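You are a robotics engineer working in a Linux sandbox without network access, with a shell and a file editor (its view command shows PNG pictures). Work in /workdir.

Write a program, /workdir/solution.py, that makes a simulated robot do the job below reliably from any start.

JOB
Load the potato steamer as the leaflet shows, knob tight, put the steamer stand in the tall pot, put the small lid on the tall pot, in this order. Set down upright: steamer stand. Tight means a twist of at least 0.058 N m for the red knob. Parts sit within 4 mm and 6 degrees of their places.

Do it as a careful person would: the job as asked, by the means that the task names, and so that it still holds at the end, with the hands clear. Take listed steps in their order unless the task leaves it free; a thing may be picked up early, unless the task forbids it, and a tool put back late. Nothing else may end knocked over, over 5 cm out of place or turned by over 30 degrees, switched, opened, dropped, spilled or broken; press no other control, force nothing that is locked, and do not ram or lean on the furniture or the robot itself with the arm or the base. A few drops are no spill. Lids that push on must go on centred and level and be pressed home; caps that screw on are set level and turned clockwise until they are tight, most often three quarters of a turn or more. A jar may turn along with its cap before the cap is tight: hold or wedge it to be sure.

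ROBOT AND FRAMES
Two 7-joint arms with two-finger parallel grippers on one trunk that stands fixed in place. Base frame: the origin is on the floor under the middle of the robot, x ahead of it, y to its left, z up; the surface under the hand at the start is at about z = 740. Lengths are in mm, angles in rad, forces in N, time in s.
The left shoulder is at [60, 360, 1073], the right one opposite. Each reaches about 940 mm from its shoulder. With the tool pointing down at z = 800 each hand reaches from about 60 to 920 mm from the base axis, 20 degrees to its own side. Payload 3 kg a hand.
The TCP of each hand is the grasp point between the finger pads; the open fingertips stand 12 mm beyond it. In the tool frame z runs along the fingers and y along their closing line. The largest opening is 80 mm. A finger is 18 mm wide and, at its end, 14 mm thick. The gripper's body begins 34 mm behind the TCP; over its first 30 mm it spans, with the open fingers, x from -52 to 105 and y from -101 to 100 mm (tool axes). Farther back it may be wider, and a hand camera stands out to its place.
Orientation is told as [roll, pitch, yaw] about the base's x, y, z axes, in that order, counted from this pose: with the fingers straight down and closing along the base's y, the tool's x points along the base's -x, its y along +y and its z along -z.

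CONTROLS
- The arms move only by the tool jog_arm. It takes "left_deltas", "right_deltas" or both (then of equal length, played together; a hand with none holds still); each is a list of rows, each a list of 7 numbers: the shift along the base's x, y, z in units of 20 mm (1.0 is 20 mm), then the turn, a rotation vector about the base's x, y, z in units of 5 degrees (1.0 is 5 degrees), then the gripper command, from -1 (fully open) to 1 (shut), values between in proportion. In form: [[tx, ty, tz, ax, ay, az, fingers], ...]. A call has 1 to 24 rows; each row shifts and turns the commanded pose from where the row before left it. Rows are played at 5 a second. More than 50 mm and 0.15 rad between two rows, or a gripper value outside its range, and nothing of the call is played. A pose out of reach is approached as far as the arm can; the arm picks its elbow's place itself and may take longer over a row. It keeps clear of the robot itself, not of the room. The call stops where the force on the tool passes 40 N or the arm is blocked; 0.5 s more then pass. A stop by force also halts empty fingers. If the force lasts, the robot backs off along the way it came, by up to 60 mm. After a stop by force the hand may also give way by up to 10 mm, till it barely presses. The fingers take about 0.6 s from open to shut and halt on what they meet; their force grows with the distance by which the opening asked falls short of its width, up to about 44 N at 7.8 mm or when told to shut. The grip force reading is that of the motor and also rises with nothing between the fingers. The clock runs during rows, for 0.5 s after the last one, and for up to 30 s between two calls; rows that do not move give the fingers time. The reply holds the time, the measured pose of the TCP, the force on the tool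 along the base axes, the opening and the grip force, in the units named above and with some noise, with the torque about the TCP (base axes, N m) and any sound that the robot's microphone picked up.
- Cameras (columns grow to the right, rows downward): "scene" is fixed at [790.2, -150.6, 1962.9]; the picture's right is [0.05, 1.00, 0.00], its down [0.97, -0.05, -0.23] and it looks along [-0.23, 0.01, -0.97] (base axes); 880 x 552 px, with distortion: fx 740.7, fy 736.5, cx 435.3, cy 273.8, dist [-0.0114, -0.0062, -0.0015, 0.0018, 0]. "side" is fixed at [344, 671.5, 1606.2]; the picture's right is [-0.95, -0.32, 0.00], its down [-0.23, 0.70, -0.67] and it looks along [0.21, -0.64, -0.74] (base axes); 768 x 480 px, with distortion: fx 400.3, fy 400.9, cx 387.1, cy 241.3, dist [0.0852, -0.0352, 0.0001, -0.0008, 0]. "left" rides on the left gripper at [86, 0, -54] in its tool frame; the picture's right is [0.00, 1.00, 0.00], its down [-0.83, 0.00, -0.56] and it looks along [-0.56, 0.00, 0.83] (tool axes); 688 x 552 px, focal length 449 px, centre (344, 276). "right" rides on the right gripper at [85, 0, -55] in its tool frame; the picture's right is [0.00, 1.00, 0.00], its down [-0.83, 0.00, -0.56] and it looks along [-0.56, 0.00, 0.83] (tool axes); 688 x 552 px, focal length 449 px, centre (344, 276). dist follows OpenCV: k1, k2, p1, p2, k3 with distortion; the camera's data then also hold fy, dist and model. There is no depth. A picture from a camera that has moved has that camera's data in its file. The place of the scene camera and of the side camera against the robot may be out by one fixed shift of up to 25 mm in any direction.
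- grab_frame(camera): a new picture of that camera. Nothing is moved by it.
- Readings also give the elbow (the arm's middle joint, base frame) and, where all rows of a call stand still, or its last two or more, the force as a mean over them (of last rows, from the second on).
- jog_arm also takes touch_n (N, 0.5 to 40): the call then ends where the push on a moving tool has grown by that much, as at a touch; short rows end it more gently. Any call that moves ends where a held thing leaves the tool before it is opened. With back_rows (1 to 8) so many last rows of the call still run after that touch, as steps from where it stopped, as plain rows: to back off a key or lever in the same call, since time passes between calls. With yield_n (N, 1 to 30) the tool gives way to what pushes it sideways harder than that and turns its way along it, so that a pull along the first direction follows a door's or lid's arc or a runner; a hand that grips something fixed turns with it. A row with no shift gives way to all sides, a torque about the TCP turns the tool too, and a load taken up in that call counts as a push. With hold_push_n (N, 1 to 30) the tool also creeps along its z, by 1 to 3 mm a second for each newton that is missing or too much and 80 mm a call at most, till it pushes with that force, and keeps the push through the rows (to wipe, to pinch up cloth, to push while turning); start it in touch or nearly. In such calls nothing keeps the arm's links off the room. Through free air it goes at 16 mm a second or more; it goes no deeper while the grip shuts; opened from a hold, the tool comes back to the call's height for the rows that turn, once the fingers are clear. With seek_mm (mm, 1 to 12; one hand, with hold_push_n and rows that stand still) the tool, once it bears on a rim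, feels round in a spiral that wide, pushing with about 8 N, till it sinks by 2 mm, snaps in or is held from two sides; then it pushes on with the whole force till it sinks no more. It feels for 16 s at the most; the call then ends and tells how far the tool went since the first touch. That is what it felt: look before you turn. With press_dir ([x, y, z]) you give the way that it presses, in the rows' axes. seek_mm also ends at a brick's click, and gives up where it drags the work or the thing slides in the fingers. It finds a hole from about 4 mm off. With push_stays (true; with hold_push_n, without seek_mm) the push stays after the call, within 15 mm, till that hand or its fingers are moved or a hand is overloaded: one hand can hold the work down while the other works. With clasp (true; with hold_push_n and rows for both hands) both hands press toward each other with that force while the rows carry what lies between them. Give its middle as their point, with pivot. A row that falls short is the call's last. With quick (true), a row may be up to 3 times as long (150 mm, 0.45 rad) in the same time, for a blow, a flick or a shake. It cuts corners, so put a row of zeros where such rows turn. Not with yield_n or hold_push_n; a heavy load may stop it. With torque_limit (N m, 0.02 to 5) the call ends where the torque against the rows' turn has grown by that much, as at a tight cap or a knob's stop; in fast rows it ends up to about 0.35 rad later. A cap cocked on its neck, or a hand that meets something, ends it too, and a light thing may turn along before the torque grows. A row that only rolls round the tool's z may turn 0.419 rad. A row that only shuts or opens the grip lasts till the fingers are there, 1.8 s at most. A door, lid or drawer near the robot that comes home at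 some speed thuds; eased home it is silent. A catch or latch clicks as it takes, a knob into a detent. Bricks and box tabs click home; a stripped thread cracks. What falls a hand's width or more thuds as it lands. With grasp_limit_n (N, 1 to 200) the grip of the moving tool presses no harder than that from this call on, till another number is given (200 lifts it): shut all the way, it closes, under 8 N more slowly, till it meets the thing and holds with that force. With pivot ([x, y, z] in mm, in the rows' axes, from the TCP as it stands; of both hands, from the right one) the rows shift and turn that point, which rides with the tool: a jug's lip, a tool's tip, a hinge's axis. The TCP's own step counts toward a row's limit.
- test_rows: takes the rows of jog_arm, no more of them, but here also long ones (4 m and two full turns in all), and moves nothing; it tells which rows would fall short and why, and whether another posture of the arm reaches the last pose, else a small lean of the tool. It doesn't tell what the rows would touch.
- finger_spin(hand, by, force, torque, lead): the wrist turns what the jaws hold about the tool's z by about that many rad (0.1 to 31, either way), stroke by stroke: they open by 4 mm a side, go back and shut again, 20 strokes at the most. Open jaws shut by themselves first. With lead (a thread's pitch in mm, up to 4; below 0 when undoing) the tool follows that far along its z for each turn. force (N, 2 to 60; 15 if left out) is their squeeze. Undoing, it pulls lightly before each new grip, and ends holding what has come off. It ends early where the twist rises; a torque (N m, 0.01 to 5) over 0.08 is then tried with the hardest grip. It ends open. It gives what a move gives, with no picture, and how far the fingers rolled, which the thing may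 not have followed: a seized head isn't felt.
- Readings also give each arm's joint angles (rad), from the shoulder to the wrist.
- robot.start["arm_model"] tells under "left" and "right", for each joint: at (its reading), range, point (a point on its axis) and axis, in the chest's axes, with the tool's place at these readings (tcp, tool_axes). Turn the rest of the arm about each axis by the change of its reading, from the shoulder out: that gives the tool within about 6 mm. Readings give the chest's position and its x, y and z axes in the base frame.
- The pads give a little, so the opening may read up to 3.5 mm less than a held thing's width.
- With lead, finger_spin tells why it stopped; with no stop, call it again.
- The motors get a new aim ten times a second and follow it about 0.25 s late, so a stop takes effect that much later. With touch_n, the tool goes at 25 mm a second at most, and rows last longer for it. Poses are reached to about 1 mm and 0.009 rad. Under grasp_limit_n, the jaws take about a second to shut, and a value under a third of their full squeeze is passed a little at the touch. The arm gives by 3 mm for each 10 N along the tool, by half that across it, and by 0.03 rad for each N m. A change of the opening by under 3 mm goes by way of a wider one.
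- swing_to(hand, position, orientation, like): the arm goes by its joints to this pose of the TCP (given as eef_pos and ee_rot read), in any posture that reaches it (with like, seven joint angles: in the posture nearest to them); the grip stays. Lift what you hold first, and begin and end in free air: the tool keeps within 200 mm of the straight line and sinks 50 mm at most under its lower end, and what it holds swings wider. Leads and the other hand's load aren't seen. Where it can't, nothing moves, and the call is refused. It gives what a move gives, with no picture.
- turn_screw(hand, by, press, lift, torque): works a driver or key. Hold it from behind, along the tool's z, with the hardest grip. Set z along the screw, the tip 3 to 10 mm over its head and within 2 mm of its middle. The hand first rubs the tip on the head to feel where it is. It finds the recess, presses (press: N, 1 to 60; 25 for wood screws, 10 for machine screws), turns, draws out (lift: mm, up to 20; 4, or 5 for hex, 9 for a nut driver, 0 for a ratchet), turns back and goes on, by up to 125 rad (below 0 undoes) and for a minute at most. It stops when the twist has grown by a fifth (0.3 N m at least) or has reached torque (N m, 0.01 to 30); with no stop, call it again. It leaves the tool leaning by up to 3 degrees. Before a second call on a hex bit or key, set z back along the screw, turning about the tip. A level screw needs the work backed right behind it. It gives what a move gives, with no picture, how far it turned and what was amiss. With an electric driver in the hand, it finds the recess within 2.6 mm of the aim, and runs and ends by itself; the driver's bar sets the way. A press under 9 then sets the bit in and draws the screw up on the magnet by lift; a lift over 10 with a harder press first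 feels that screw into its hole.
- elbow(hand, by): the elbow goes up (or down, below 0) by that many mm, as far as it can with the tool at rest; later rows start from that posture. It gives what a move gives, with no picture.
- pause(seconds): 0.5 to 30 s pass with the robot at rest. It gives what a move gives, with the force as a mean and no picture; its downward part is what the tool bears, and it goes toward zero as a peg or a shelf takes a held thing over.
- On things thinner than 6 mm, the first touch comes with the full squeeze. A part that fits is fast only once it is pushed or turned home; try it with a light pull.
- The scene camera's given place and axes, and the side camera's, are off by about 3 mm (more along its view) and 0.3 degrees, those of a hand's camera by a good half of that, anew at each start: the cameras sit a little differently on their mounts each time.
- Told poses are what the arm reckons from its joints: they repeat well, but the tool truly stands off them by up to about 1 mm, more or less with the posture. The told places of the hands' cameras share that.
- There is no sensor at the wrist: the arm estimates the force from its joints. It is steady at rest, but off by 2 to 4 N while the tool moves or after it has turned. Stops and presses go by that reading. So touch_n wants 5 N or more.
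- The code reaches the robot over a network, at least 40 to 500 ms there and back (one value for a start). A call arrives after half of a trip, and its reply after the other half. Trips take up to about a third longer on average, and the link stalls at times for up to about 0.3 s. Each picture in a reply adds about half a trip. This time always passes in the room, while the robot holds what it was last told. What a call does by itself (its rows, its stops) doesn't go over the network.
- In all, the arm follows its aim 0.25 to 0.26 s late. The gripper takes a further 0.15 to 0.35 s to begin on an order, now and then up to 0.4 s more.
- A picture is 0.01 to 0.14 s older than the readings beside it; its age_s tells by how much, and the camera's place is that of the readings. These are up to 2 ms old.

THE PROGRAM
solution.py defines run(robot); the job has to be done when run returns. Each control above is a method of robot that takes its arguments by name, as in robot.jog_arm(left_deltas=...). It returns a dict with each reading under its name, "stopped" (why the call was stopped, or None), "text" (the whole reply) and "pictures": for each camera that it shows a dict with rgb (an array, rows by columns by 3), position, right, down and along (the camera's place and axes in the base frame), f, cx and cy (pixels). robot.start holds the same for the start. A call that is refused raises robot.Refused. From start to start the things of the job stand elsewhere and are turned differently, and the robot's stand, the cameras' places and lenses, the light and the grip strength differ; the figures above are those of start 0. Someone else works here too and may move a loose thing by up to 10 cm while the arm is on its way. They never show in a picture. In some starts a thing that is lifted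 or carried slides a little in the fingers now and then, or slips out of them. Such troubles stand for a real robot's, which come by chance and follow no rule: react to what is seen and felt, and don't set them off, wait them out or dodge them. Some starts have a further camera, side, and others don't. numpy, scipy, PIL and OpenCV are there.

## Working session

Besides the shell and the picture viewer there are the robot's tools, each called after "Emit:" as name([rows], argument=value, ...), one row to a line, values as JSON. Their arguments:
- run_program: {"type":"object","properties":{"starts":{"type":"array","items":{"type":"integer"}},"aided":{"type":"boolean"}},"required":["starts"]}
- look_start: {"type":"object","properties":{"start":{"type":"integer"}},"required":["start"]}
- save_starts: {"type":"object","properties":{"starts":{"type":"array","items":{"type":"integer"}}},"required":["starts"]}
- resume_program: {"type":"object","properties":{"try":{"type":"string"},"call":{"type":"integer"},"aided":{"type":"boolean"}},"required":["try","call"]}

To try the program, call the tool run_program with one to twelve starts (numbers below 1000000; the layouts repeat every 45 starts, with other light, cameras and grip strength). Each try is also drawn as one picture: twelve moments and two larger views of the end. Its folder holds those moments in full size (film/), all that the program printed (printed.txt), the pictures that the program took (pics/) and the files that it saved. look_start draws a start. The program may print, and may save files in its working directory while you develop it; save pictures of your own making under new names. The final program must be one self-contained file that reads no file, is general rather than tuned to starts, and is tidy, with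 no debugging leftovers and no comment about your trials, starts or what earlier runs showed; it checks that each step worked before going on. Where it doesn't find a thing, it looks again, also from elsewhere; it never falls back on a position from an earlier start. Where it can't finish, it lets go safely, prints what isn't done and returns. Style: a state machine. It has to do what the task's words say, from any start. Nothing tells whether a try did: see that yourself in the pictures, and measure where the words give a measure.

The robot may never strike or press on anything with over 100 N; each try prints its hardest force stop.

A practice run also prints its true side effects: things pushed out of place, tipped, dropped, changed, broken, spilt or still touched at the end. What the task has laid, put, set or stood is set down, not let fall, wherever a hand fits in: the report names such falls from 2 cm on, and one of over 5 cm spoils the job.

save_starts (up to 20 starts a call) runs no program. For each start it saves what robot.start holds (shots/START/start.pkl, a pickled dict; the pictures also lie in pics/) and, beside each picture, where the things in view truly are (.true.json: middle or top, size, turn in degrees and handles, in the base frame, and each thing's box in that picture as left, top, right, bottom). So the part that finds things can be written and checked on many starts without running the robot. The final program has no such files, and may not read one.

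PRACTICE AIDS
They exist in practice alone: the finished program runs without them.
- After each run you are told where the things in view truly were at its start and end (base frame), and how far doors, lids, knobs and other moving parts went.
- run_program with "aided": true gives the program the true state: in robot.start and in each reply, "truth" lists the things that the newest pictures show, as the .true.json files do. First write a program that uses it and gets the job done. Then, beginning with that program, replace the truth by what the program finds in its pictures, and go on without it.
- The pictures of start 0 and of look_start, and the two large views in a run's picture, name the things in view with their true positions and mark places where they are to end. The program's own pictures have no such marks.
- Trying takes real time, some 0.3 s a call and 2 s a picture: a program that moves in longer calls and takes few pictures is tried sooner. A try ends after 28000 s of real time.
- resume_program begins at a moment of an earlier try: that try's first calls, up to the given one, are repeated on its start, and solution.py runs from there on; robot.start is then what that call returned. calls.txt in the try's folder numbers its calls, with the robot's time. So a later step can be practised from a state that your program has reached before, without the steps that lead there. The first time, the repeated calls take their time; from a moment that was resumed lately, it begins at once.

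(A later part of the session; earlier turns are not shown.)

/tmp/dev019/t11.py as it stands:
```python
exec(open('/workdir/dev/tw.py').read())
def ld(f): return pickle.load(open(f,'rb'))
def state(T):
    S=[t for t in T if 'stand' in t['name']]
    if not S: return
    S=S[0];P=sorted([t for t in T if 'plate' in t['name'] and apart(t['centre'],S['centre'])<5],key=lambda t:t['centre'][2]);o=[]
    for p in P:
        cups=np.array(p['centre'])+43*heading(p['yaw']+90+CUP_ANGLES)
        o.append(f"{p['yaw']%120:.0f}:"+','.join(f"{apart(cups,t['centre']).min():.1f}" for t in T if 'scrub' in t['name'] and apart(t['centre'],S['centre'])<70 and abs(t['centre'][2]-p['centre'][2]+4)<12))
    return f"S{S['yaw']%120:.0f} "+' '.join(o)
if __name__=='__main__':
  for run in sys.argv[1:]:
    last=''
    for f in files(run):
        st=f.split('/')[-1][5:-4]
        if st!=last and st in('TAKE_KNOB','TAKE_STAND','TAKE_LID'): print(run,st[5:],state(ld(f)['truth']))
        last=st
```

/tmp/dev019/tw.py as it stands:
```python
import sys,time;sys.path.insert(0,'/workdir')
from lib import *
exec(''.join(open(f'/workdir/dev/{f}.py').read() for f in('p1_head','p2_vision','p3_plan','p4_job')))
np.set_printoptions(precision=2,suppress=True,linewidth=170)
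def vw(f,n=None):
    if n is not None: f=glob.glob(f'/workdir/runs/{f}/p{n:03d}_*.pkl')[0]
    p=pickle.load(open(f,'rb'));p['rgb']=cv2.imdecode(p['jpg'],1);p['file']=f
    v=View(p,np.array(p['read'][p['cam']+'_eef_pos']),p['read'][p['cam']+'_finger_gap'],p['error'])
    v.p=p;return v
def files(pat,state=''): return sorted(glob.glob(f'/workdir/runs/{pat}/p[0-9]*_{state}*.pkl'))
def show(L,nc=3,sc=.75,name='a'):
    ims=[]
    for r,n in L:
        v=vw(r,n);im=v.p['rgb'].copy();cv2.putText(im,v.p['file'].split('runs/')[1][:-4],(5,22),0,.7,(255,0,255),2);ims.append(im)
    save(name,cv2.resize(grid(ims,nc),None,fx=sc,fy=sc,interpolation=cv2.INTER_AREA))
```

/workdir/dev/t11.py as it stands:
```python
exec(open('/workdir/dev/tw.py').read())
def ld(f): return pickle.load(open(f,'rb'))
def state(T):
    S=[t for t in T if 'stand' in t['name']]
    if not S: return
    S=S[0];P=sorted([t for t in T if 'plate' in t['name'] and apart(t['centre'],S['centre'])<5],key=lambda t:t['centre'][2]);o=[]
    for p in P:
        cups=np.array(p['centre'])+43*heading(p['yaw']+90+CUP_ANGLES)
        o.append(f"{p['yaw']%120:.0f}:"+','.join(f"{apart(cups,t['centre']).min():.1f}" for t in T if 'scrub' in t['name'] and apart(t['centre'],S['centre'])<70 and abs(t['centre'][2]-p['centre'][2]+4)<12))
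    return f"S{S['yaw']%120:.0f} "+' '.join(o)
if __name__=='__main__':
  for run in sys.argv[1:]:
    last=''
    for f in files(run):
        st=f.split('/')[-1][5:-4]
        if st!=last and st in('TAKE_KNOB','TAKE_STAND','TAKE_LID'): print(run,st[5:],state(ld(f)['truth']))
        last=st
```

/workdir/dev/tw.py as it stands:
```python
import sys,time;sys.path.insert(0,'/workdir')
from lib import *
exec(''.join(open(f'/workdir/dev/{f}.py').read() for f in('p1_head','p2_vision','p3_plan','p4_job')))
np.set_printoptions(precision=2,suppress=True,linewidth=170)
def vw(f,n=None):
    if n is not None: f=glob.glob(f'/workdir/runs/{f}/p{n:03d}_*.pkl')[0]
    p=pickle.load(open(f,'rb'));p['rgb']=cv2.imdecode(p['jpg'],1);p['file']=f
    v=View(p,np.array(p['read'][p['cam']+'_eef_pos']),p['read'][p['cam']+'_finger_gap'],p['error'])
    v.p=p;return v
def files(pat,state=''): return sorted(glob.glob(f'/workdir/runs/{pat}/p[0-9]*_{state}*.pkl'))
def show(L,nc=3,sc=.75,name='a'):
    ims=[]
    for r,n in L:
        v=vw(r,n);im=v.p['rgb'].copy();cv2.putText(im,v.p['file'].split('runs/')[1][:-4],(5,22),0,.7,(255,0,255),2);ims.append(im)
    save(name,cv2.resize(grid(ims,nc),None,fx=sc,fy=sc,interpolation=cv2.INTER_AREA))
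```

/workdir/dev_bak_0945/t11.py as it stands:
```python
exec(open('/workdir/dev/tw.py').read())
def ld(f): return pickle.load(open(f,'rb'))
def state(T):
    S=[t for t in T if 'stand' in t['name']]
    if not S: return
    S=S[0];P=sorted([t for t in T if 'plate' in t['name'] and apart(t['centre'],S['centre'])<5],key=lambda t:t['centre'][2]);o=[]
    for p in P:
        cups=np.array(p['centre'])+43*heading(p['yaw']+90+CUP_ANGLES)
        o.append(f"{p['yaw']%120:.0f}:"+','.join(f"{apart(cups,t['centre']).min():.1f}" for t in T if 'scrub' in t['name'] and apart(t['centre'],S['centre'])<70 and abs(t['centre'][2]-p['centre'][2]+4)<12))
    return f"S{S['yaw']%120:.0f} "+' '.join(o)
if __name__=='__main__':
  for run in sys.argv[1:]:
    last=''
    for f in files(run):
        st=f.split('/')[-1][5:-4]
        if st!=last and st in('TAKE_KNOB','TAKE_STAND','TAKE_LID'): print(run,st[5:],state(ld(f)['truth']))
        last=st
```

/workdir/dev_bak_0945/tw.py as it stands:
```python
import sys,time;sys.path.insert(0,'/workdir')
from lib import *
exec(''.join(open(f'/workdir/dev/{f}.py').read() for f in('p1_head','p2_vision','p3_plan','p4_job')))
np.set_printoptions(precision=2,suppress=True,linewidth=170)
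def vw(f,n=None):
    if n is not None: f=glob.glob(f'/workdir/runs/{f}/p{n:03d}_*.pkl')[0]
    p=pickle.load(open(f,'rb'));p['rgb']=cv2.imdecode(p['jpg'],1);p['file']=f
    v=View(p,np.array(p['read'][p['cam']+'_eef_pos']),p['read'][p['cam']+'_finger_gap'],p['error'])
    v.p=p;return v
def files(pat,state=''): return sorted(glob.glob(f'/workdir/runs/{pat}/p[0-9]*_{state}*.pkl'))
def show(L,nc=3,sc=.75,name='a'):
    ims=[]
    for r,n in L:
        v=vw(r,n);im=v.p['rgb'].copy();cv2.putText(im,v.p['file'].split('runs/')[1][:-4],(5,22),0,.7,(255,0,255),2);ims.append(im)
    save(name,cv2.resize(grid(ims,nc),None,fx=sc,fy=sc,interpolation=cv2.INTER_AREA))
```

Emit:
run_program(starts=[30,31,32,33,34,35,36,37,38,39])

```text
start 30: the program ran to its end; ended at 863 s after 449 calls; force stops 0; side effects: none; picture: runs/040_start30/film.png
truly, at the start (base frame, mm): steamer stand middle [546.0, 58.0, 819.0], turned -93.0 degrees; steaming plate middle [435.0, 421.0, 765.0], turned -90.0 degrees; scrubbed potato middle [521.0, -199.0, 758.0], turned 57.0 degrees; scrubbed potato middle [438.0, 113.0, 754.0], turned -130.0 degrees; scrubbed potato middle [338.0, -108.0, 754.0], turned 36.0 degrees; steaming plate middle [435.0, 251.0, 765.0], turned -90.0 degrees; scrubbed potato middle [443.0, 39.0, 754.0], turned -108.0 degrees; scrubbed potato middle [379.0, 67.0, 754.0], turned 107.0 degrees; scrubbed potato middle [689.0, -6.0, 754.0], turned -139.0 degrees; steaming plate middle [595.0, 421.0, 765.0], turned -90.0 degrees; scrubbed potato middle [351.0, -26.0, 754.0], turned 96.0 degrees; scrubbed potato middle [452.0, -159.0, 758.0], turned -63.0 degrees; scrubbed potato middle [486.0, -81.0, 758.0], turned 91.0 degrees; red knob middle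 [645.0, 87.0, 753.0], turned -2.0 degrees; tall pot middle [527.0, -381.0, 824.0], turned 96.0 degrees; small lid middle [743.0, -144.0, 771.0], turned -1.0 degrees
truly, at the end (base frame, mm): steamer stand middle [527.0, -382.0, 823.0], turned -121.0 degrees; steaming plate middle [527.0, -382.0, 869.0], turned -175.0 degrees; scrubbed potato middle [489.0, -364.0, 864.0], turned 59.0 degrees; scrubbed potato middle [562.0, -359.0, 781.0], turned -159.0 degrees; scrubbed potato middle [491.0, -361.0, 822.0], turned 136.0 degrees; steaming plate middle [527.0, -382.0, 785.0], turned -176.0 degrees; scrubbed potato middle [530.0, -426.0, 781.0], turned -136.0 degrees; scrubbed potato middle [529.0, -427.0, 823.0], turned 78.0 degrees; scrubbed potato middle [490.0, -364.0, 781.0], turned -167.0 degrees; steaming plate middle [527.0, -382.0, 827.0], turned -177.0 degrees; scrubbed potato middle [563.0, -359.0, 864.0], turned 87.0 degrees; scrubbed potato middle [530.0, -426.0, 864.0], turned -102.0 degrees; scrubbed potato middle [564.0, -360.0, 823.0], turned 133.0 degrees; red knob middle [527.0, -382.0, 903.0], turned 123.0 degrees; tall pot middle [527.0, -381.0, 824.0], turned 96.0 degrees; small lid middle [526.0, -381.0, 932.0], turned -1.0 degrees
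The knob is tight, with a twist of about 0.23 N m.
The steamer is loaded and in the pot, and the lid is on.

start 31: the program ran to its end; ended at 826 s after 438 calls; force stops 0; side effects: none; picture: runs/040_start31/film.png
truly, at the start (base frame, mm): steamer stand middle [537.0, 65.0, 819.0], turned -87.0 degrees; steaming plate middle [453.0, 415.0, 765.0], turned -82.0 degrees; scrubbed potato middle [661.0, 59.0, 754.0], turned 114.0 degrees; scrubbed potato middle [358.0, -83.0, 754.0], turned 177.0 degrees; scrubbed potato middle [452.0, -272.0, 754.0], turned -123.0 degrees; steaming plate middle [474.0, 236.0, 765.0], turned -87.0 degrees; scrubbed potato middle [650.0, -9.0, 754.0], turned -148.0 degrees; scrubbed potato middle [378.0, 101.0, 754.0], turned -36.0 degrees; scrubbed potato middle [377.0, 7.0, 754.0], turned 101.0 degrees; steaming plate middle [648.0, 271.0, 765.0], turned -180.0 degrees; scrubbed potato middle [436.0, 3.0, 754.0], turned -52.0 degrees; scrubbed potato middle [401.0, -183.0, 758.0], turned 156.0 degrees; scrubbed potato middle [524.0, -254.0, 754.0], turned 42.0 degrees; red knob middle [658.0, 113.0, 753.0], turned 81.0 degrees; tall pot middle [499.0, -407.0, 824.0], turned 89.0 degrees; small lid middle [663.0, -145.0, 771.0], turned -92.0 degrees
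truly, at the end (base frame, mm): steamer stand middle [499.0, -407.0, 823.0], turned -106.0 degrees; steaming plate middle [498.0, -407.0, 869.0], turned -51.0 degrees; scrubbed potato middle [531.0, -379.0, 781.0], turned 55.0 degrees; scrubbed potato middle [458.0, -392.0, 864.0], turned -140.0 degrees; scrubbed potato middle [507.0, -450.0, 823.0], turned 150.0 degrees; steaming plate middle [499.0, -407.0, 785.0], turned -169.0 degrees; scrubbed potato middle [532.0, -378.0, 864.0], turned -78.0 degrees; scrubbed potato middle [457.0, -393.0, 781.0], turned -65.0 degrees; scrubbed potato middle [533.0, -380.0, 823.0], turned 102.0 degrees; steaming plate middle [499.0, -407.0, 827.0], turned -170.0 degrees; scrubbed potato middle [504.0, -449.0, 780.0], turned -103.0 degrees; scrubbed potato middle [457.0, -391.0, 823.0], turned -128.0 degrees; scrubbed potato middle [506.0, -450.0, 864.0], turned -20.0 degrees; red knob middle [499.0, -407.0, 903.0], turned 58.0 degrees; tall pot middle [499.0, -407.0, 824.0], turned 89.0 degrees; small lid middle [500.0, -407.0, 932.0], turned -92.0 degrees
The knob is tight, with a twist of about 0.19 N m.
The steamer is loaded and in the pot, and the lid is on.

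start 32: the program ran to its end; ended at 1011 s after 475 calls; force stops 0; side effects: none; picture: runs/040_start32/film.png
truly, at the start (base frame, mm): steamer stand middle [636.0, -34.0, 819.0], turned -177.0 degrees; steaming plate middle [610.0, 315.0, 765.0], turned -90.0 degrees; scrubbed potato middle [581.0, -353.0, 754.0], turned 54.0 degrees; scrubbed potato middle [522.0, -76.0, 754.0], turned 30.0 degrees; scrubbed potato middle [489.0, -237.0, 754.0], turned -163.0 degrees; steaming plate middle [665.0, 152.0, 765.0], turned 92.0 degrees; scrubbed potato middle [501.0, -135.0, 754.0], turned -130.0 degrees; scrubbed potato middle [782.0, -107.0, 754.0], turned -98.0 degrees; scrubbed potato middle [666.0, -339.0, 754.0], turned -138.0 degrees; steaming plate middle [770.0, 315.0, 765.0], turned -90.0 degrees; scrubbed potato middle [602.0, -205.0, 758.0], turned -79.0 degrees; scrubbed potato middle [662.0, -225.0, 758.0], turned 59.0 degrees; scrubbed potato middle [821.0, -19.0, 754.0], turned -33.0 degrees; red knob middle [733.0, 42.0, 753.0], turned -9.0 degrees; tall pot middle [716.0, -509.0, 824.0], turned 99.0 degrees; small lid middle [813.0, -244.0, 771.0], turned -88.0 degrees
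truly, at the end (base frame, mm): steamer stand middle [715.0, -510.0, 823.0], turned 131.0 degrees; steaming plate middle [714.0, -510.0, 827.0], turned 163.0 degrees; scrubbed potato middle [688.0, -479.0, 864.0], turned 81.0 degrees; scrubbed potato middle [684.0, -480.0, 823.0], turned 1.0 degrees; scrubbed potato middle [701.0, -552.0, 864.0], turned 114.0 degrees; steaming plate middle [715.0, -509.0, 785.0], turned 40.0 degrees; scrubbed potato middle [687.0, -478.0, 781.0], turned 47.0 degrees; scrubbed potato middle [757.0, -501.0, 781.0], turned -39.0 degrees; scrubbed potato middle [758.0, -501.0, 864.0], turned -161.0 degrees; steaming plate middle [715.0, -510.0, 869.0], turned 161.0 degrees; scrubbed potato middle [703.0, -550.0, 823.0], turned -129.0 degrees; scrubbed potato middle [753.0, -499.0, 823.0], turned 56.0 degrees; scrubbed potato middle [701.0, -551.0, 781.0], turned 36.0 degrees; red knob middle [715.0, -510.0, 903.0], turned -169.0 degrees; tall pot middle [716.0, -510.0, 824.0], turned 99.0 degrees; small lid middle [715.0, -510.0, 932.0], turned -88.0 degrees
The knob is tight, with a twist of about 0.15 N m.
The steamer is loaded and in the pot, and the lid is on.

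start 33: the program ran to its end; ended at 899 s after 476 calls; force stops 0; side effects: none; picture: runs/040_start33/film.png
truly, at the start (base frame, mm): steamer stand middle [551.0, 51.0, 819.0], turned -105.0 degrees; steaming plate middle [455.0, 416.0, 765.0], turned -87.0 degrees; scrubbed potato middle [432.0, 92.0, 754.0], turned -57.0 degrees; scrubbed potato middle [370.0, 50.0, 754.0], turned 178.0 degrees; scrubbed potato middle [523.0, -184.0, 758.0], turned 89.0 degrees; steaming plate middle [462.0, 246.0, 765.0], turned -87.0 degrees; scrubbed potato middle [368.0, 1.0, 754.0], turned 2.0 degrees; scrubbed potato middle [422.0, -120.0, 758.0], turned 91.0 degrees; scrubbed potato middle [460.0, -177.0, 758.0], turned -35.0 degrees; steaming plate middle [614.0, 423.0, 765.0], turned -87.0 degrees; scrubbed potato middle [688.0, 9.0, 754.0], turned -115.0 degrees; scrubbed potato middle [512.0, -125.0, 758.0], turned 59.0 degrees; scrubbed potato middle [429.0, -67.0, 758.0], turned -149.0 degrees; red knob middle [670.0, 113.0, 753.0], turned 152.0 degrees; tall pot middle [586.0, -413.0, 824.0], turned -161.0 degrees; small lid middle [670.0, -140.0, 771.0], turned -90.0 degrees
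truly, at the end (base frame, mm): steamer stand middle [585.0, -413.0, 823.0], turned -139.0 degrees; steaming plate middle [586.0, -413.0, 827.0], turned 180.0 degrees; scrubbed potato middle [622.0, -392.0, 781.0], turned -92.0 degrees; scrubbed potato middle [625.0, -391.0, 823.0], turned 144.0 degrees; scrubbed potato middle [624.0, -393.0, 864.0], turned 34.0 degrees; steaming plate middle [585.0, -413.0, 785.0], turned 178.0 degrees; scrubbed potato middle [550.0, -391.0, 864.0], turned -23.0 degrees; scrubbed potato middle [585.0, -455.0, 822.0], turned 49.0 degrees; scrubbed potato middle [549.0, -390.0, 823.0], turned -39.0 degrees; steaming plate middle [585.0, -413.0, 869.0], turned 178.0 degrees; scrubbed potato middle [585.0, -456.0, 781.0], turned 170.0 degrees; scrubbed potato middle [585.0, -459.0, 864.0], turned 24.0 degrees; scrubbed potato middle [548.0, -390.0, 781.0], turned -133.0 degrees; red knob middle [585.0, -413.0, 903.0], turned -123.0 degrees; tall pot middle [586.0, -413.0, 824.0], turned -161.0 degrees; small lid middle [586.0, -413.0, 932.0], turned -90.0 degrees
The knob is tight, with a twist of about 0.19 N m.
The steamer is loaded and in the pot, and the lid is on.

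start 34: the program ran to its end; ended at 944 s after 431 calls; force stops 0; side effects: none; picture: runs/040_start34/film.png
truly, at the start (base frame, mm): steamer stand middle [592.0, 37.0, 819.0], turned 91.0 degrees; steaming plate middle [505.0, 383.0, 765.0], turned -89.0 degrees; scrubbed potato middle [449.0, -125.0, 758.0], turned 0.0 degrees; scrubbed potato middle [458.0, -179.0, 758.0], turned 138.0 degrees; scrubbed potato middle [460.0, -231.0, 758.0], turned -175.0 degrees; steaming plate middle [504.0, 197.0, 765.0], turned -100.0 degrees; scrubbed potato middle [509.0, -125.0, 758.0], turned -128.0 degrees; scrubbed potato middle [433.0, -54.0, 754.0], turned -70.0 degrees; scrubbed potato middle [511.0, -229.0, 758.0], turned -34.0 degrees; steaming plate middle [665.0, 386.0, 765.0], turned -89.0 degrees; scrubbed potato middle [560.0, -124.0, 758.0], turned 13.0 degrees; scrubbed potato middle [489.0, -49.0, 754.0], turned -86.0 degrees; scrubbed potato middle [728.0, -7.0, 754.0], turned -54.0 degrees; red knob middle [457.0, 6.0, 753.0], turned -173.0 degrees; tall pot middle [515.0, -459.0, 824.0], turned 11.0 degrees; small lid middle [720.0, -190.0, 771.0], turned -90.0 degrees
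truly, at the end (base frame, mm): steamer stand middle [514.0, -460.0, 823.0], turned 62.0 degrees; steaming plate middle [514.0, -460.0, 827.0], turned -56.0 degrees; scrubbed potato middle [517.0, -505.0, 864.0], turned -33.0 degrees; scrubbed potato middle [517.0, -505.0, 823.0], turned 110.0 degrees; scrubbed potato middle [550.0, -436.0, 781.0], turned -153.0 degrees; steaming plate middle [514.0, -460.0, 785.0], turned -177.0 degrees; scrubbed potato middle [550.0, -437.0, 823.0], turned -107.0 degrees; scrubbed potato middle [475.0, -439.0, 823.0], turned -31.0 degrees; scrubbed potato middle [475.0, -441.0, 864.0], turned -3.0 degrees; steaming plate middle [514.0, -460.0, 869.0], turned -176.0 degrees; scrubbed potato middle [550.0, -438.0, 864.0], turned 34.0 degrees; scrubbed potato middle [517.0, -503.0, 781.0], turned -85.0 degrees; scrubbed potato middle [475.0, -439.0, 781.0], turned -112.0 degrees; red knob middle [514.0, -460.0, 903.0], turned -52.0 degrees; tall pot middle [515.0, -459.0, 824.0], turned 11.0 degrees; small lid middle [514.0, -460.0, 932.0], turned -90.0 degrees
The knob is tight, with a twist of about 0.18 N m.
The steamer is loaded and in the pot, and the lid is on.

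start 35: the program ran to its end; ended at 931 s after 490 calls; force stops 0; side effects: none; picture: runs/040_start35/film.png
truly, at the start (base frame, mm): steamer stand middle [643.0, 69.0, 819.0], turned -90.0 degrees; steaming plate middle [560.0, 415.0, 765.0], turned -90.0 degrees; scrubbed potato middle [545.0, 121.0, 754.0], turned -2.0 degrees; scrubbed potato middle [539.0, 34.0, 754.0], turned -74.0 degrees; scrubbed potato middle [455.0, -104.0, 754.0], turned -7.0 degrees; steaming plate middle [560.0, 245.0, 765.0], turned -90.0 degrees; scrubbed potato middle [756.0, 58.0, 754.0], turned -137.0 degrees; scrubbed potato middle [534.0, -62.0, 758.0], turned 177.0 degrees; scrubbed potato middle [560.0, -177.0, 758.0], turned -35.0 degrees; steaming plate middle [758.0, 512.0, 763.0], turned 58.0 degrees; scrubbed potato middle [475.0, -287.0, 754.0], turned -63.0 degrees; scrubbed potato middle [475.0, 28.0, 754.0], turned 73.0 degrees; scrubbed potato middle [612.0, -177.0, 758.0], turned 106.0 degrees; red knob middle [468.0, 89.0, 753.0], turned -147.0 degrees; tall pot middle [675.0, -411.0, 824.0], turned 87.0 degrees; small lid middle [770.0, -140.0, 771.0], turned -90.0 degrees
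truly, at the end (base frame, mm): steamer stand middle [675.0, -410.0, 823.0], turned -119.0 degrees; steaming plate middle [675.0, -411.0, 827.0], turned -178.0 degrees; scrubbed potato middle [674.0, -453.0, 781.0], turned -71.0 degrees; scrubbed potato middle [641.0, -389.0, 781.0], turned -105.0 degrees; scrubbed potato middle [711.0, -388.0, 864.0], turned -14.0 degrees; steaming plate middle [675.0, -411.0, 785.0], turned -60.0 degrees; scrubbed potato middle [713.0, -390.0, 780.0], turned 173.0 degrees; scrubbed potato middle [677.0, -454.0, 822.0], turned 160.0 degrees; scrubbed potato middle [714.0, -386.0, 822.0], turned -58.0 degrees; steaming plate middle [675.0, -411.0, 869.0], turned -180.0 degrees; scrubbed potato middle [636.0, -391.0, 823.0], turned -12.0 degrees; scrubbed potato middle [639.0, -389.0, 864.0], turned 131.0 degrees; scrubbed potato middle [675.0, -452.0, 864.0], turned 17.0 degrees; red knob middle [675.0, -410.0, 903.0], turned -33.0 degrees; tall pot middle [675.0, -411.0, 824.0], turned 87.0 degrees; small lid middle [674.0, -411.0, 932.0], turned -90.0 degrees
The knob is tight, with a twist of about 0.16 N m.
The steamer is loaded and in the pot, and the lid is on.

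start 36: the program ran to its end; ended at 1141 s after 539 calls; force stops 0; side effects: none; picture: runs/040_start36/film.png
truly, at the start (base frame, mm): steamer stand middle [478.0, 64.0, 819.0], turned 11.0 degrees; steaming plate middle [437.0, 495.0, 765.0], turned 102.0 degrees; scrubbed potato middle [350.0, -192.0, 754.0], turned 34.0 degrees; scrubbed potato middle [413.0, -164.0, 758.0], turned -86.0 degrees; scrubbed potato middle [608.0, 15.0, 754.0], turned -151.0 degrees; steaming plate middle [456.0, 256.0, 765.0], turned -88.0 degrees; scrubbed potato middle [520.0, -177.0, 758.0], turned -86.0 degrees; scrubbed potato middle [701.0, -8.0, 754.0], turned -99.0 degrees; scrubbed potato middle [481.0, -96.0, 758.0], turned 50.0 degrees; steaming plate middle [610.0, 432.0, 765.0], turned -88.0 degrees; scrubbed potato middle [608.0, 107.0, 754.0], turned 177.0 degrees; scrubbed potato middle [669.0, 120.0, 754.0], turned -161.0 degrees; scrubbed potato middle [377.0, 49.0, 754.0], turned 89.0 degrees; red knob middle [675.0, 250.0, 757.0], turned 98.0 degrees; tall pot middle [497.0, -416.0, 824.0], turned -151.0 degrees; small lid middle [670.0, -140.0, 771.0], turned -90.0 degrees
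truly, at the end (base frame, mm): steamer stand middle [498.0, -416.0, 823.0], turned -52.0 degrees; steaming plate middle [497.0, -416.0, 869.0], turned 27.0 degrees; scrubbed potato middle [475.0, -378.0, 781.0], turned 91.0 degrees; scrubbed potato middle [476.0, -378.0, 822.0], turned -37.0 degrees; scrubbed potato middle [474.0, -451.0, 864.0], turned 163.0 degrees; steaming plate middle [498.0, -416.0, 785.0], turned 148.0 degrees; scrubbed potato middle [541.0, -418.0, 823.0], turned -159.0 degrees; scrubbed potato middle [542.0, -415.0, 780.0], turned -21.0 degrees; scrubbed potato middle [477.0, -450.0, 823.0], turned -6.0 degrees; steaming plate middle [497.0, -416.0, 827.0], turned 151.0 degrees; scrubbed potato middle [478.0, -380.0, 865.0], turned 155.0 degrees; scrubbed potato middle [539.0, -418.0, 864.0], turned 146.0 degrees; scrubbed potato middle [472.0, -451.0, 781.0], turned 53.0 degrees; red knob middle [498.0, -416.0, 903.0], turned 14.0 degrees; tall pot middle [497.0, -416.0, 824.0], turned -151.0 degrees; small lid middle [498.0, -416.0, 932.0], turned -90.0 degrees
Could not tighten the knob: the knob is not where it was expected.
The knob is tight, with a twist of about 0.11 N m.
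The steamer is loaded and in the pot, and the lid is on.

start 37: the program ran to its end; ended at 1083 s after 465 calls; force stops 0; side effects: none; picture: runs/040_start37/film.png
truly, at the start (base frame, mm): steamer stand middle [408.0, 55.0, 819.0], turned -109.0 degrees; steaming plate middle [448.0, 427.0, 765.0], turned -83.0 degrees; scrubbed potato middle [536.0, 35.0, 754.0], turned 104.0 degrees; scrubbed potato middle [408.0, -63.0, 758.0], turned -69.0 degrees; scrubbed potato middle [397.0, -196.0, 758.0], turned 144.0 degrees; steaming plate middle [467.0, 258.0, 765.0], turned -83.0 degrees; scrubbed potato middle [525.0, -23.0, 754.0], turned 90.0 degrees; scrubbed potato middle [689.0, 22.0, 754.0], turned 45.0 degrees; scrubbed potato middle [464.0, -181.0, 758.0], turned -35.0 degrees; steaming plate middle [607.0, 445.0, 765.0], turned -83.0 degrees; scrubbed potato middle [517.0, -78.0, 758.0], turned 12.0 degrees; scrubbed potato middle [623.0, 29.0, 754.0], turned 174.0 degrees; scrubbed potato middle [516.0, -182.0, 758.0], turned 106.0 degrees; red knob middle [578.0, 206.0, 757.0], turned 13.0 degrees; tall pot middle [505.0, -346.0, 824.0], turned -89.0 degrees; small lid middle [670.0, -140.0, 771.0], turned -90.0 degrees
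truly, at the end (base frame, mm): steamer stand middle [505.0, -347.0, 823.0], turned -152.0 degrees; steaming plate middle [504.0, -347.0, 827.0], turned 167.0 degrees; scrubbed potato middle [545.0, -335.0, 864.0], turned 53.0 degrees; scrubbed potato middle [494.0, -391.0, 781.0], turned -93.0 degrees; scrubbed potato middle [547.0, -336.0, 822.0], turned 102.0 degrees; steaming plate middle [505.0, -348.0, 785.0], turned 167.0 degrees; scrubbed potato middle [473.0, -318.0, 823.0], turned 9.0 degrees; scrubbed potato middle [472.0, -318.0, 781.0], turned -7.0 degrees; scrubbed potato middle [544.0, -334.0, 781.0], turned -108.0 degrees; steaming plate middle [505.0, -347.0, 869.0], turned -72.0 degrees; scrubbed potato middle [495.0, -387.0, 822.0], turned -33.0 degrees; scrubbed potato middle [472.0, -317.0, 864.0], turned 164.0 degrees; scrubbed potato middle [495.0, -388.0, 864.0], turned 19.0 degrees; red knob middle [505.0, -347.0, 903.0], turned 39.0 degrees; tall pot middle [505.0, -346.0, 824.0], turned -89.0 degrees; small lid middle [505.0, -346.0, 932.0], turned -90.0 degrees
The knob is tight, with a twist of about 0.14 N m.
The steamer is loaded and in the pot, and the lid is on.

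start 38: the program ran to its end; ended at 994 s after 498 calls; force stops 0; side effects: none; picture: runs/040_start38/film.png
truly, at the start (base frame, mm): steamer stand middle [747.0, -33.0, 819.0], turned -77.0 degrees; steaming plate middle [645.0, 334.0, 765.0], turned -10.0 degrees; scrubbed potato middle [853.0, -26.0, 754.0], turned -75.0 degrees; scrubbed potato middle [558.0, -356.0, 754.0], turned 124.0 degrees; scrubbed potato middle [574.0, 11.0, 754.0], turned 72.0 degrees; steaming plate middle [667.0, 153.0, 765.0], turned -90.0 degrees; scrubbed potato middle [636.0, 23.0, 754.0], turned -94.0 degrees; scrubbed potato middle [632.0, -61.0, 754.0], turned 80.0 degrees; scrubbed potato middle [609.0, -285.0, 758.0], turned -36.0 degrees; steaming plate middle [844.0, 284.0, 765.0], turned -85.0 degrees; scrubbed potato middle [635.0, -123.0, 754.0], turned -76.0 degrees; scrubbed potato middle [712.0, -225.0, 758.0], turned 59.0 degrees; scrubbed potato middle [561.0, -120.0, 754.0], turned -31.0 degrees; red knob middle [771.0, 139.0, 757.0], turned -99.0 degrees; tall pot middle [809.0, -501.0, 824.0], turned -59.0 degrees; small lid middle [870.0, -240.0, 771.0], turned -90.0 degrees
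truly, at the end (base frame, mm): steamer stand middle [806.0, -501.0, 823.0], turned -108.0 degrees; steaming plate middle [806.0, -501.0, 827.0], turned 177.0 degrees; scrubbed potato middle [771.0, -476.0, 780.0], turned 171.0 degrees; scrubbed potato middle [844.0, -482.0, 864.0], turned -7.0 degrees; scrubbed potato middle [772.0, -475.0, 823.0], turned -47.0 degrees; steaming plate middle [806.0, -501.0, 785.0], turned 178.0 degrees; scrubbed potato middle [847.0, -479.0, 781.0], turned -64.0 degrees; scrubbed potato middle [803.0, -545.0, 781.0], turned -33.0 degrees; scrubbed potato middle [770.0, -477.0, 864.0], turned -15.0 degrees; steaming plate middle [806.0, -501.0, 869.0], turned 178.0 degrees; scrubbed potato middle [804.0, -542.0, 823.0], turned -97.0 degrees; scrubbed potato middle [803.0, -543.0, 864.0], turned -39.0 degrees; scrubbed potato middle [844.0, -479.0, 822.0], turned -18.0 degrees; red knob middle [806.0, -501.0, 903.0], turned 14.0 degrees; tall pot middle [809.0, -501.0, 824.0], turned -59.0 degrees; small lid middle [808.0, -501.0, 932.0], turned -90.0 degrees
The knob is tight, with a twist of about 0.20 N m.
The steamer is loaded and in the pot, and the lid is on.

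start 39: the program ran to its end; ended at 953 s after 436 calls; force stops 0; side effects: none; picture: runs/040_start39/film.png
truly, at the start (base frame, mm): steamer stand middle [629.0, 60.0, 819.0], turned 133.0 degrees; steaming plate middle [460.0, 415.0, 765.0], turned -90.0 degrees; scrubbed potato middle [439.0, 108.0, 754.0], turned 32.0 degrees; scrubbed potato middle [408.0, -125.0, 758.0], turned 137.0 degrees; scrubbed potato middle [408.0, -177.0, 758.0], turned -176.0 degrees; steaming plate middle [498.0, 247.0, 765.0], turned 86.0 degrees; scrubbed potato middle [369.0, 115.0, 754.0], turned 149.0 degrees; scrubbed potato middle [367.0, -242.0, 754.0], turned 88.0 degrees; scrubbed potato middle [525.0, -61.0, 758.0], turned -19.0 degrees; steaming plate middle [638.0, 430.0, 765.0], turned -5.0 degrees; scrubbed potato middle [385.0, -7.0, 754.0], turned 140.0 degrees; scrubbed potato middle [462.0, -83.0, 758.0], turned -89.0 degrees; scrubbed potato middle [512.0, -177.0, 758.0], turned 106.0 degrees; red knob middle [689.0, 204.0, 757.0], turned 169.0 degrees; tall pot middle [560.0, -382.0, 824.0], turned -79.0 degrees; small lid middle [670.0, -140.0, 771.0], turned -90.0 degrees
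truly, at the end (base frame, mm): steamer stand middle [557.0, -383.0, 823.0], turned 106.0 degrees; steaming plate middle [558.0, -383.0, 869.0], turned -56.0 degrees; scrubbed potato middle [593.0, -359.0, 823.0], turned 9.0 degrees; scrubbed potato middle [563.0, -426.0, 864.0], turned 62.0 degrees; scrubbed potato middle [519.0, -363.0, 781.0], turned -123.0 degrees; steaming plate middle [557.0, -383.0, 785.0], turned 63.0 degrees; scrubbed potato middle [592.0, -359.0, 864.0], turned 153.0 degrees; scrubbed potato middle [558.0, -426.0, 780.0], turned 29.0 degrees; scrubbed potato middle [593.0, -360.0, 781.0], turned -46.0 degrees; steaming plate middle [558.0, -383.0, 827.0], turned -56.0 degrees; scrubbed potato middle [520.0, -364.0, 864.0], turned 179.0 degrees; scrubbed potato middle [519.0, -364.0, 823.0], turned -42.0 degrees; scrubbed potato middle [561.0, -425.0, 822.0], turned 41.0 degrees; red knob middle [557.0, -383.0, 903.0], turned -151.0 degrees; tall pot middle [560.0, -382.0, 824.0], turned -79.0 degrees; small lid middle [561.0, -381.0, 932.0], turned -90.0 degrees
The knob is tight, with a twist of about 0.30 N m.
The steamer is loaded and in the pot, and the lid is on.
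```

```bash
cd /workdir && ls runs | tail -12 && python3 dev/t11.py 040_start30 040_start31 040_start32 040_start33 040_start34 040_start35 040_start36 040_start37 040_start38 040_start39 2>&1 | tail -60; cat runs/040_start36/printed.txt | tail -20
```

```text
039_start2992
039_start3043
040_start30
040_start31
040_start32
040_start33
040_start34
040_start35
040_start36
040_start37
040_start38
040_start39
Could not tighten the knob: the knob is not where it was expected.
The knob is tight, with a twist of about 0.11 N m.
The steamer is loaded and in the pot, and the lid is on.
```

View /workdir/runs/040_start36/film.png

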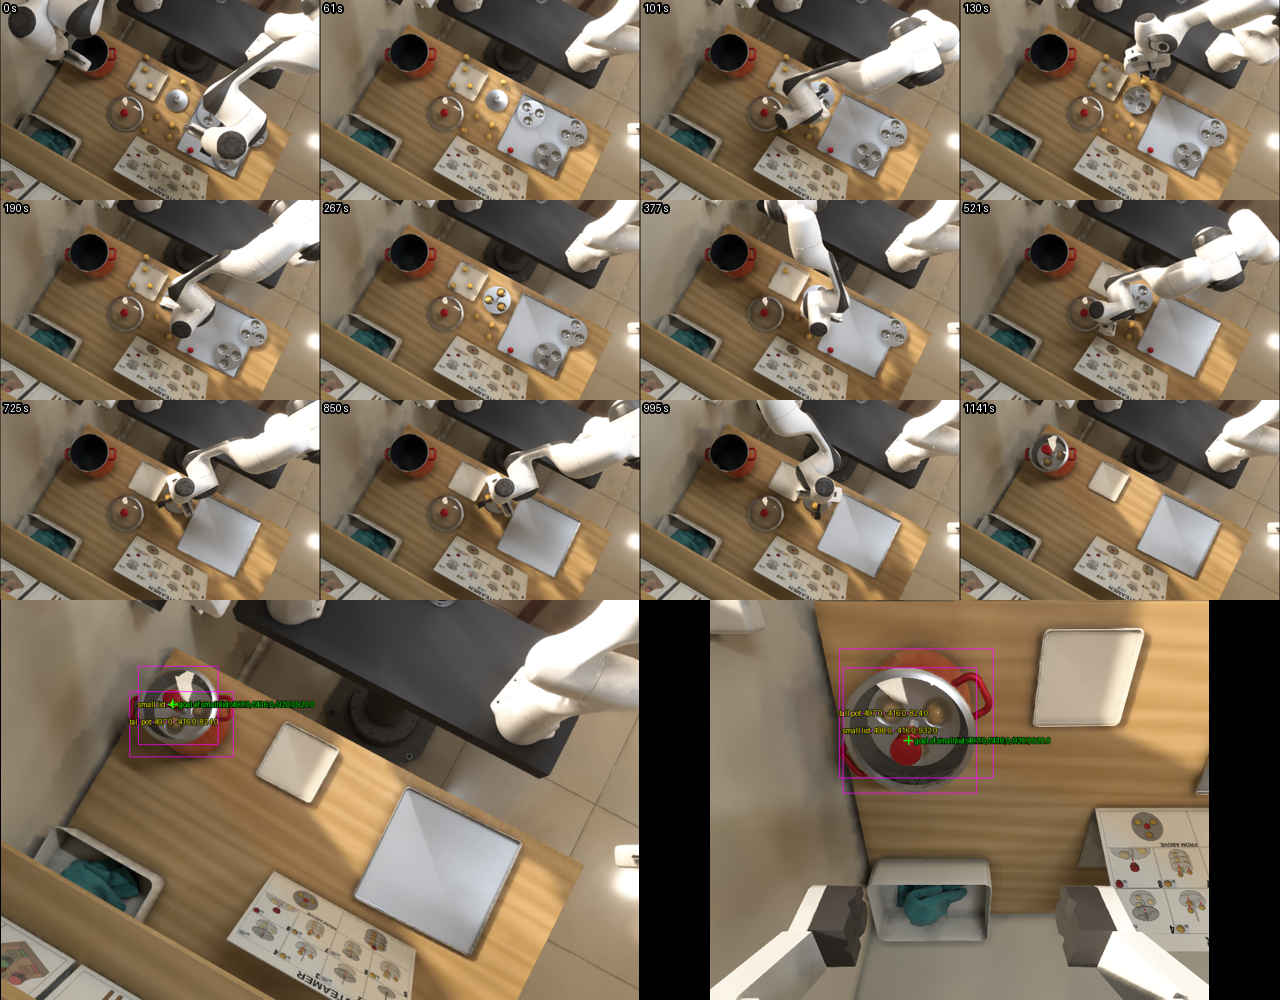

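```bash
cd /workdir && cat dev/t11.py; ls runs/040_start36 | head -20; ls runs/040_start36/film | head -30; md5sum solution.py; cp solution.py /tmp/sol_040.py
```

```text
exec(open('/workdir/dev/tw.py').read())
def ld(f): return pickle.load(open(f,'rb'))
def state(T):
    S=[t for t in T if 'stand' in t['name']]
    if not S: return
    S=S[0];P=sorted([t for t in T if 'plate' in t['name'] and apart(t['centre'],S['centre'])<5],key=lambda t:t['centre'][2]);o=[]
    for p in P:
        cups=np.array(p['centre'])+43*heading(p['yaw']+90+CUP_ANGLES)
        o.append(f"{p['yaw']%120:.0f}:"+','.join(f"{apart(cups,t['centre']).min():.1f}" for t in T if 'scrub' in t['name'] and apart(t['centre'],S['centre'])<70 and abs(t['centre'][2]-p['centre'][2]+4)<12))
    return f"S{S['yaw']%120:.0f} "+' '.join(o)
if __name__=='__main__':
  for run in sys.argv[1:]:
    last=''
    for f in files(run):
        st=f.split('/')[-1][5:-4]
        if st!=last and st in('TAKE_KNOB','TAKE_STAND','TAKE_LID'): print(run,st[5:],state(ld(f)['truth']))
        last=st
calls.txt
film
film.png
pics
printed.txt
solution.py
00_0s.png
01_61s.png
02_101s.png
03_130s.png
04_190s.png
05_267s.png
06_377s.png
07_521s.png
08_725s.png
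09_850s.png
10_995s.png
11_1141s.png
c6cdee4732e9ec1921f436e37abb93b4  solution.py
```

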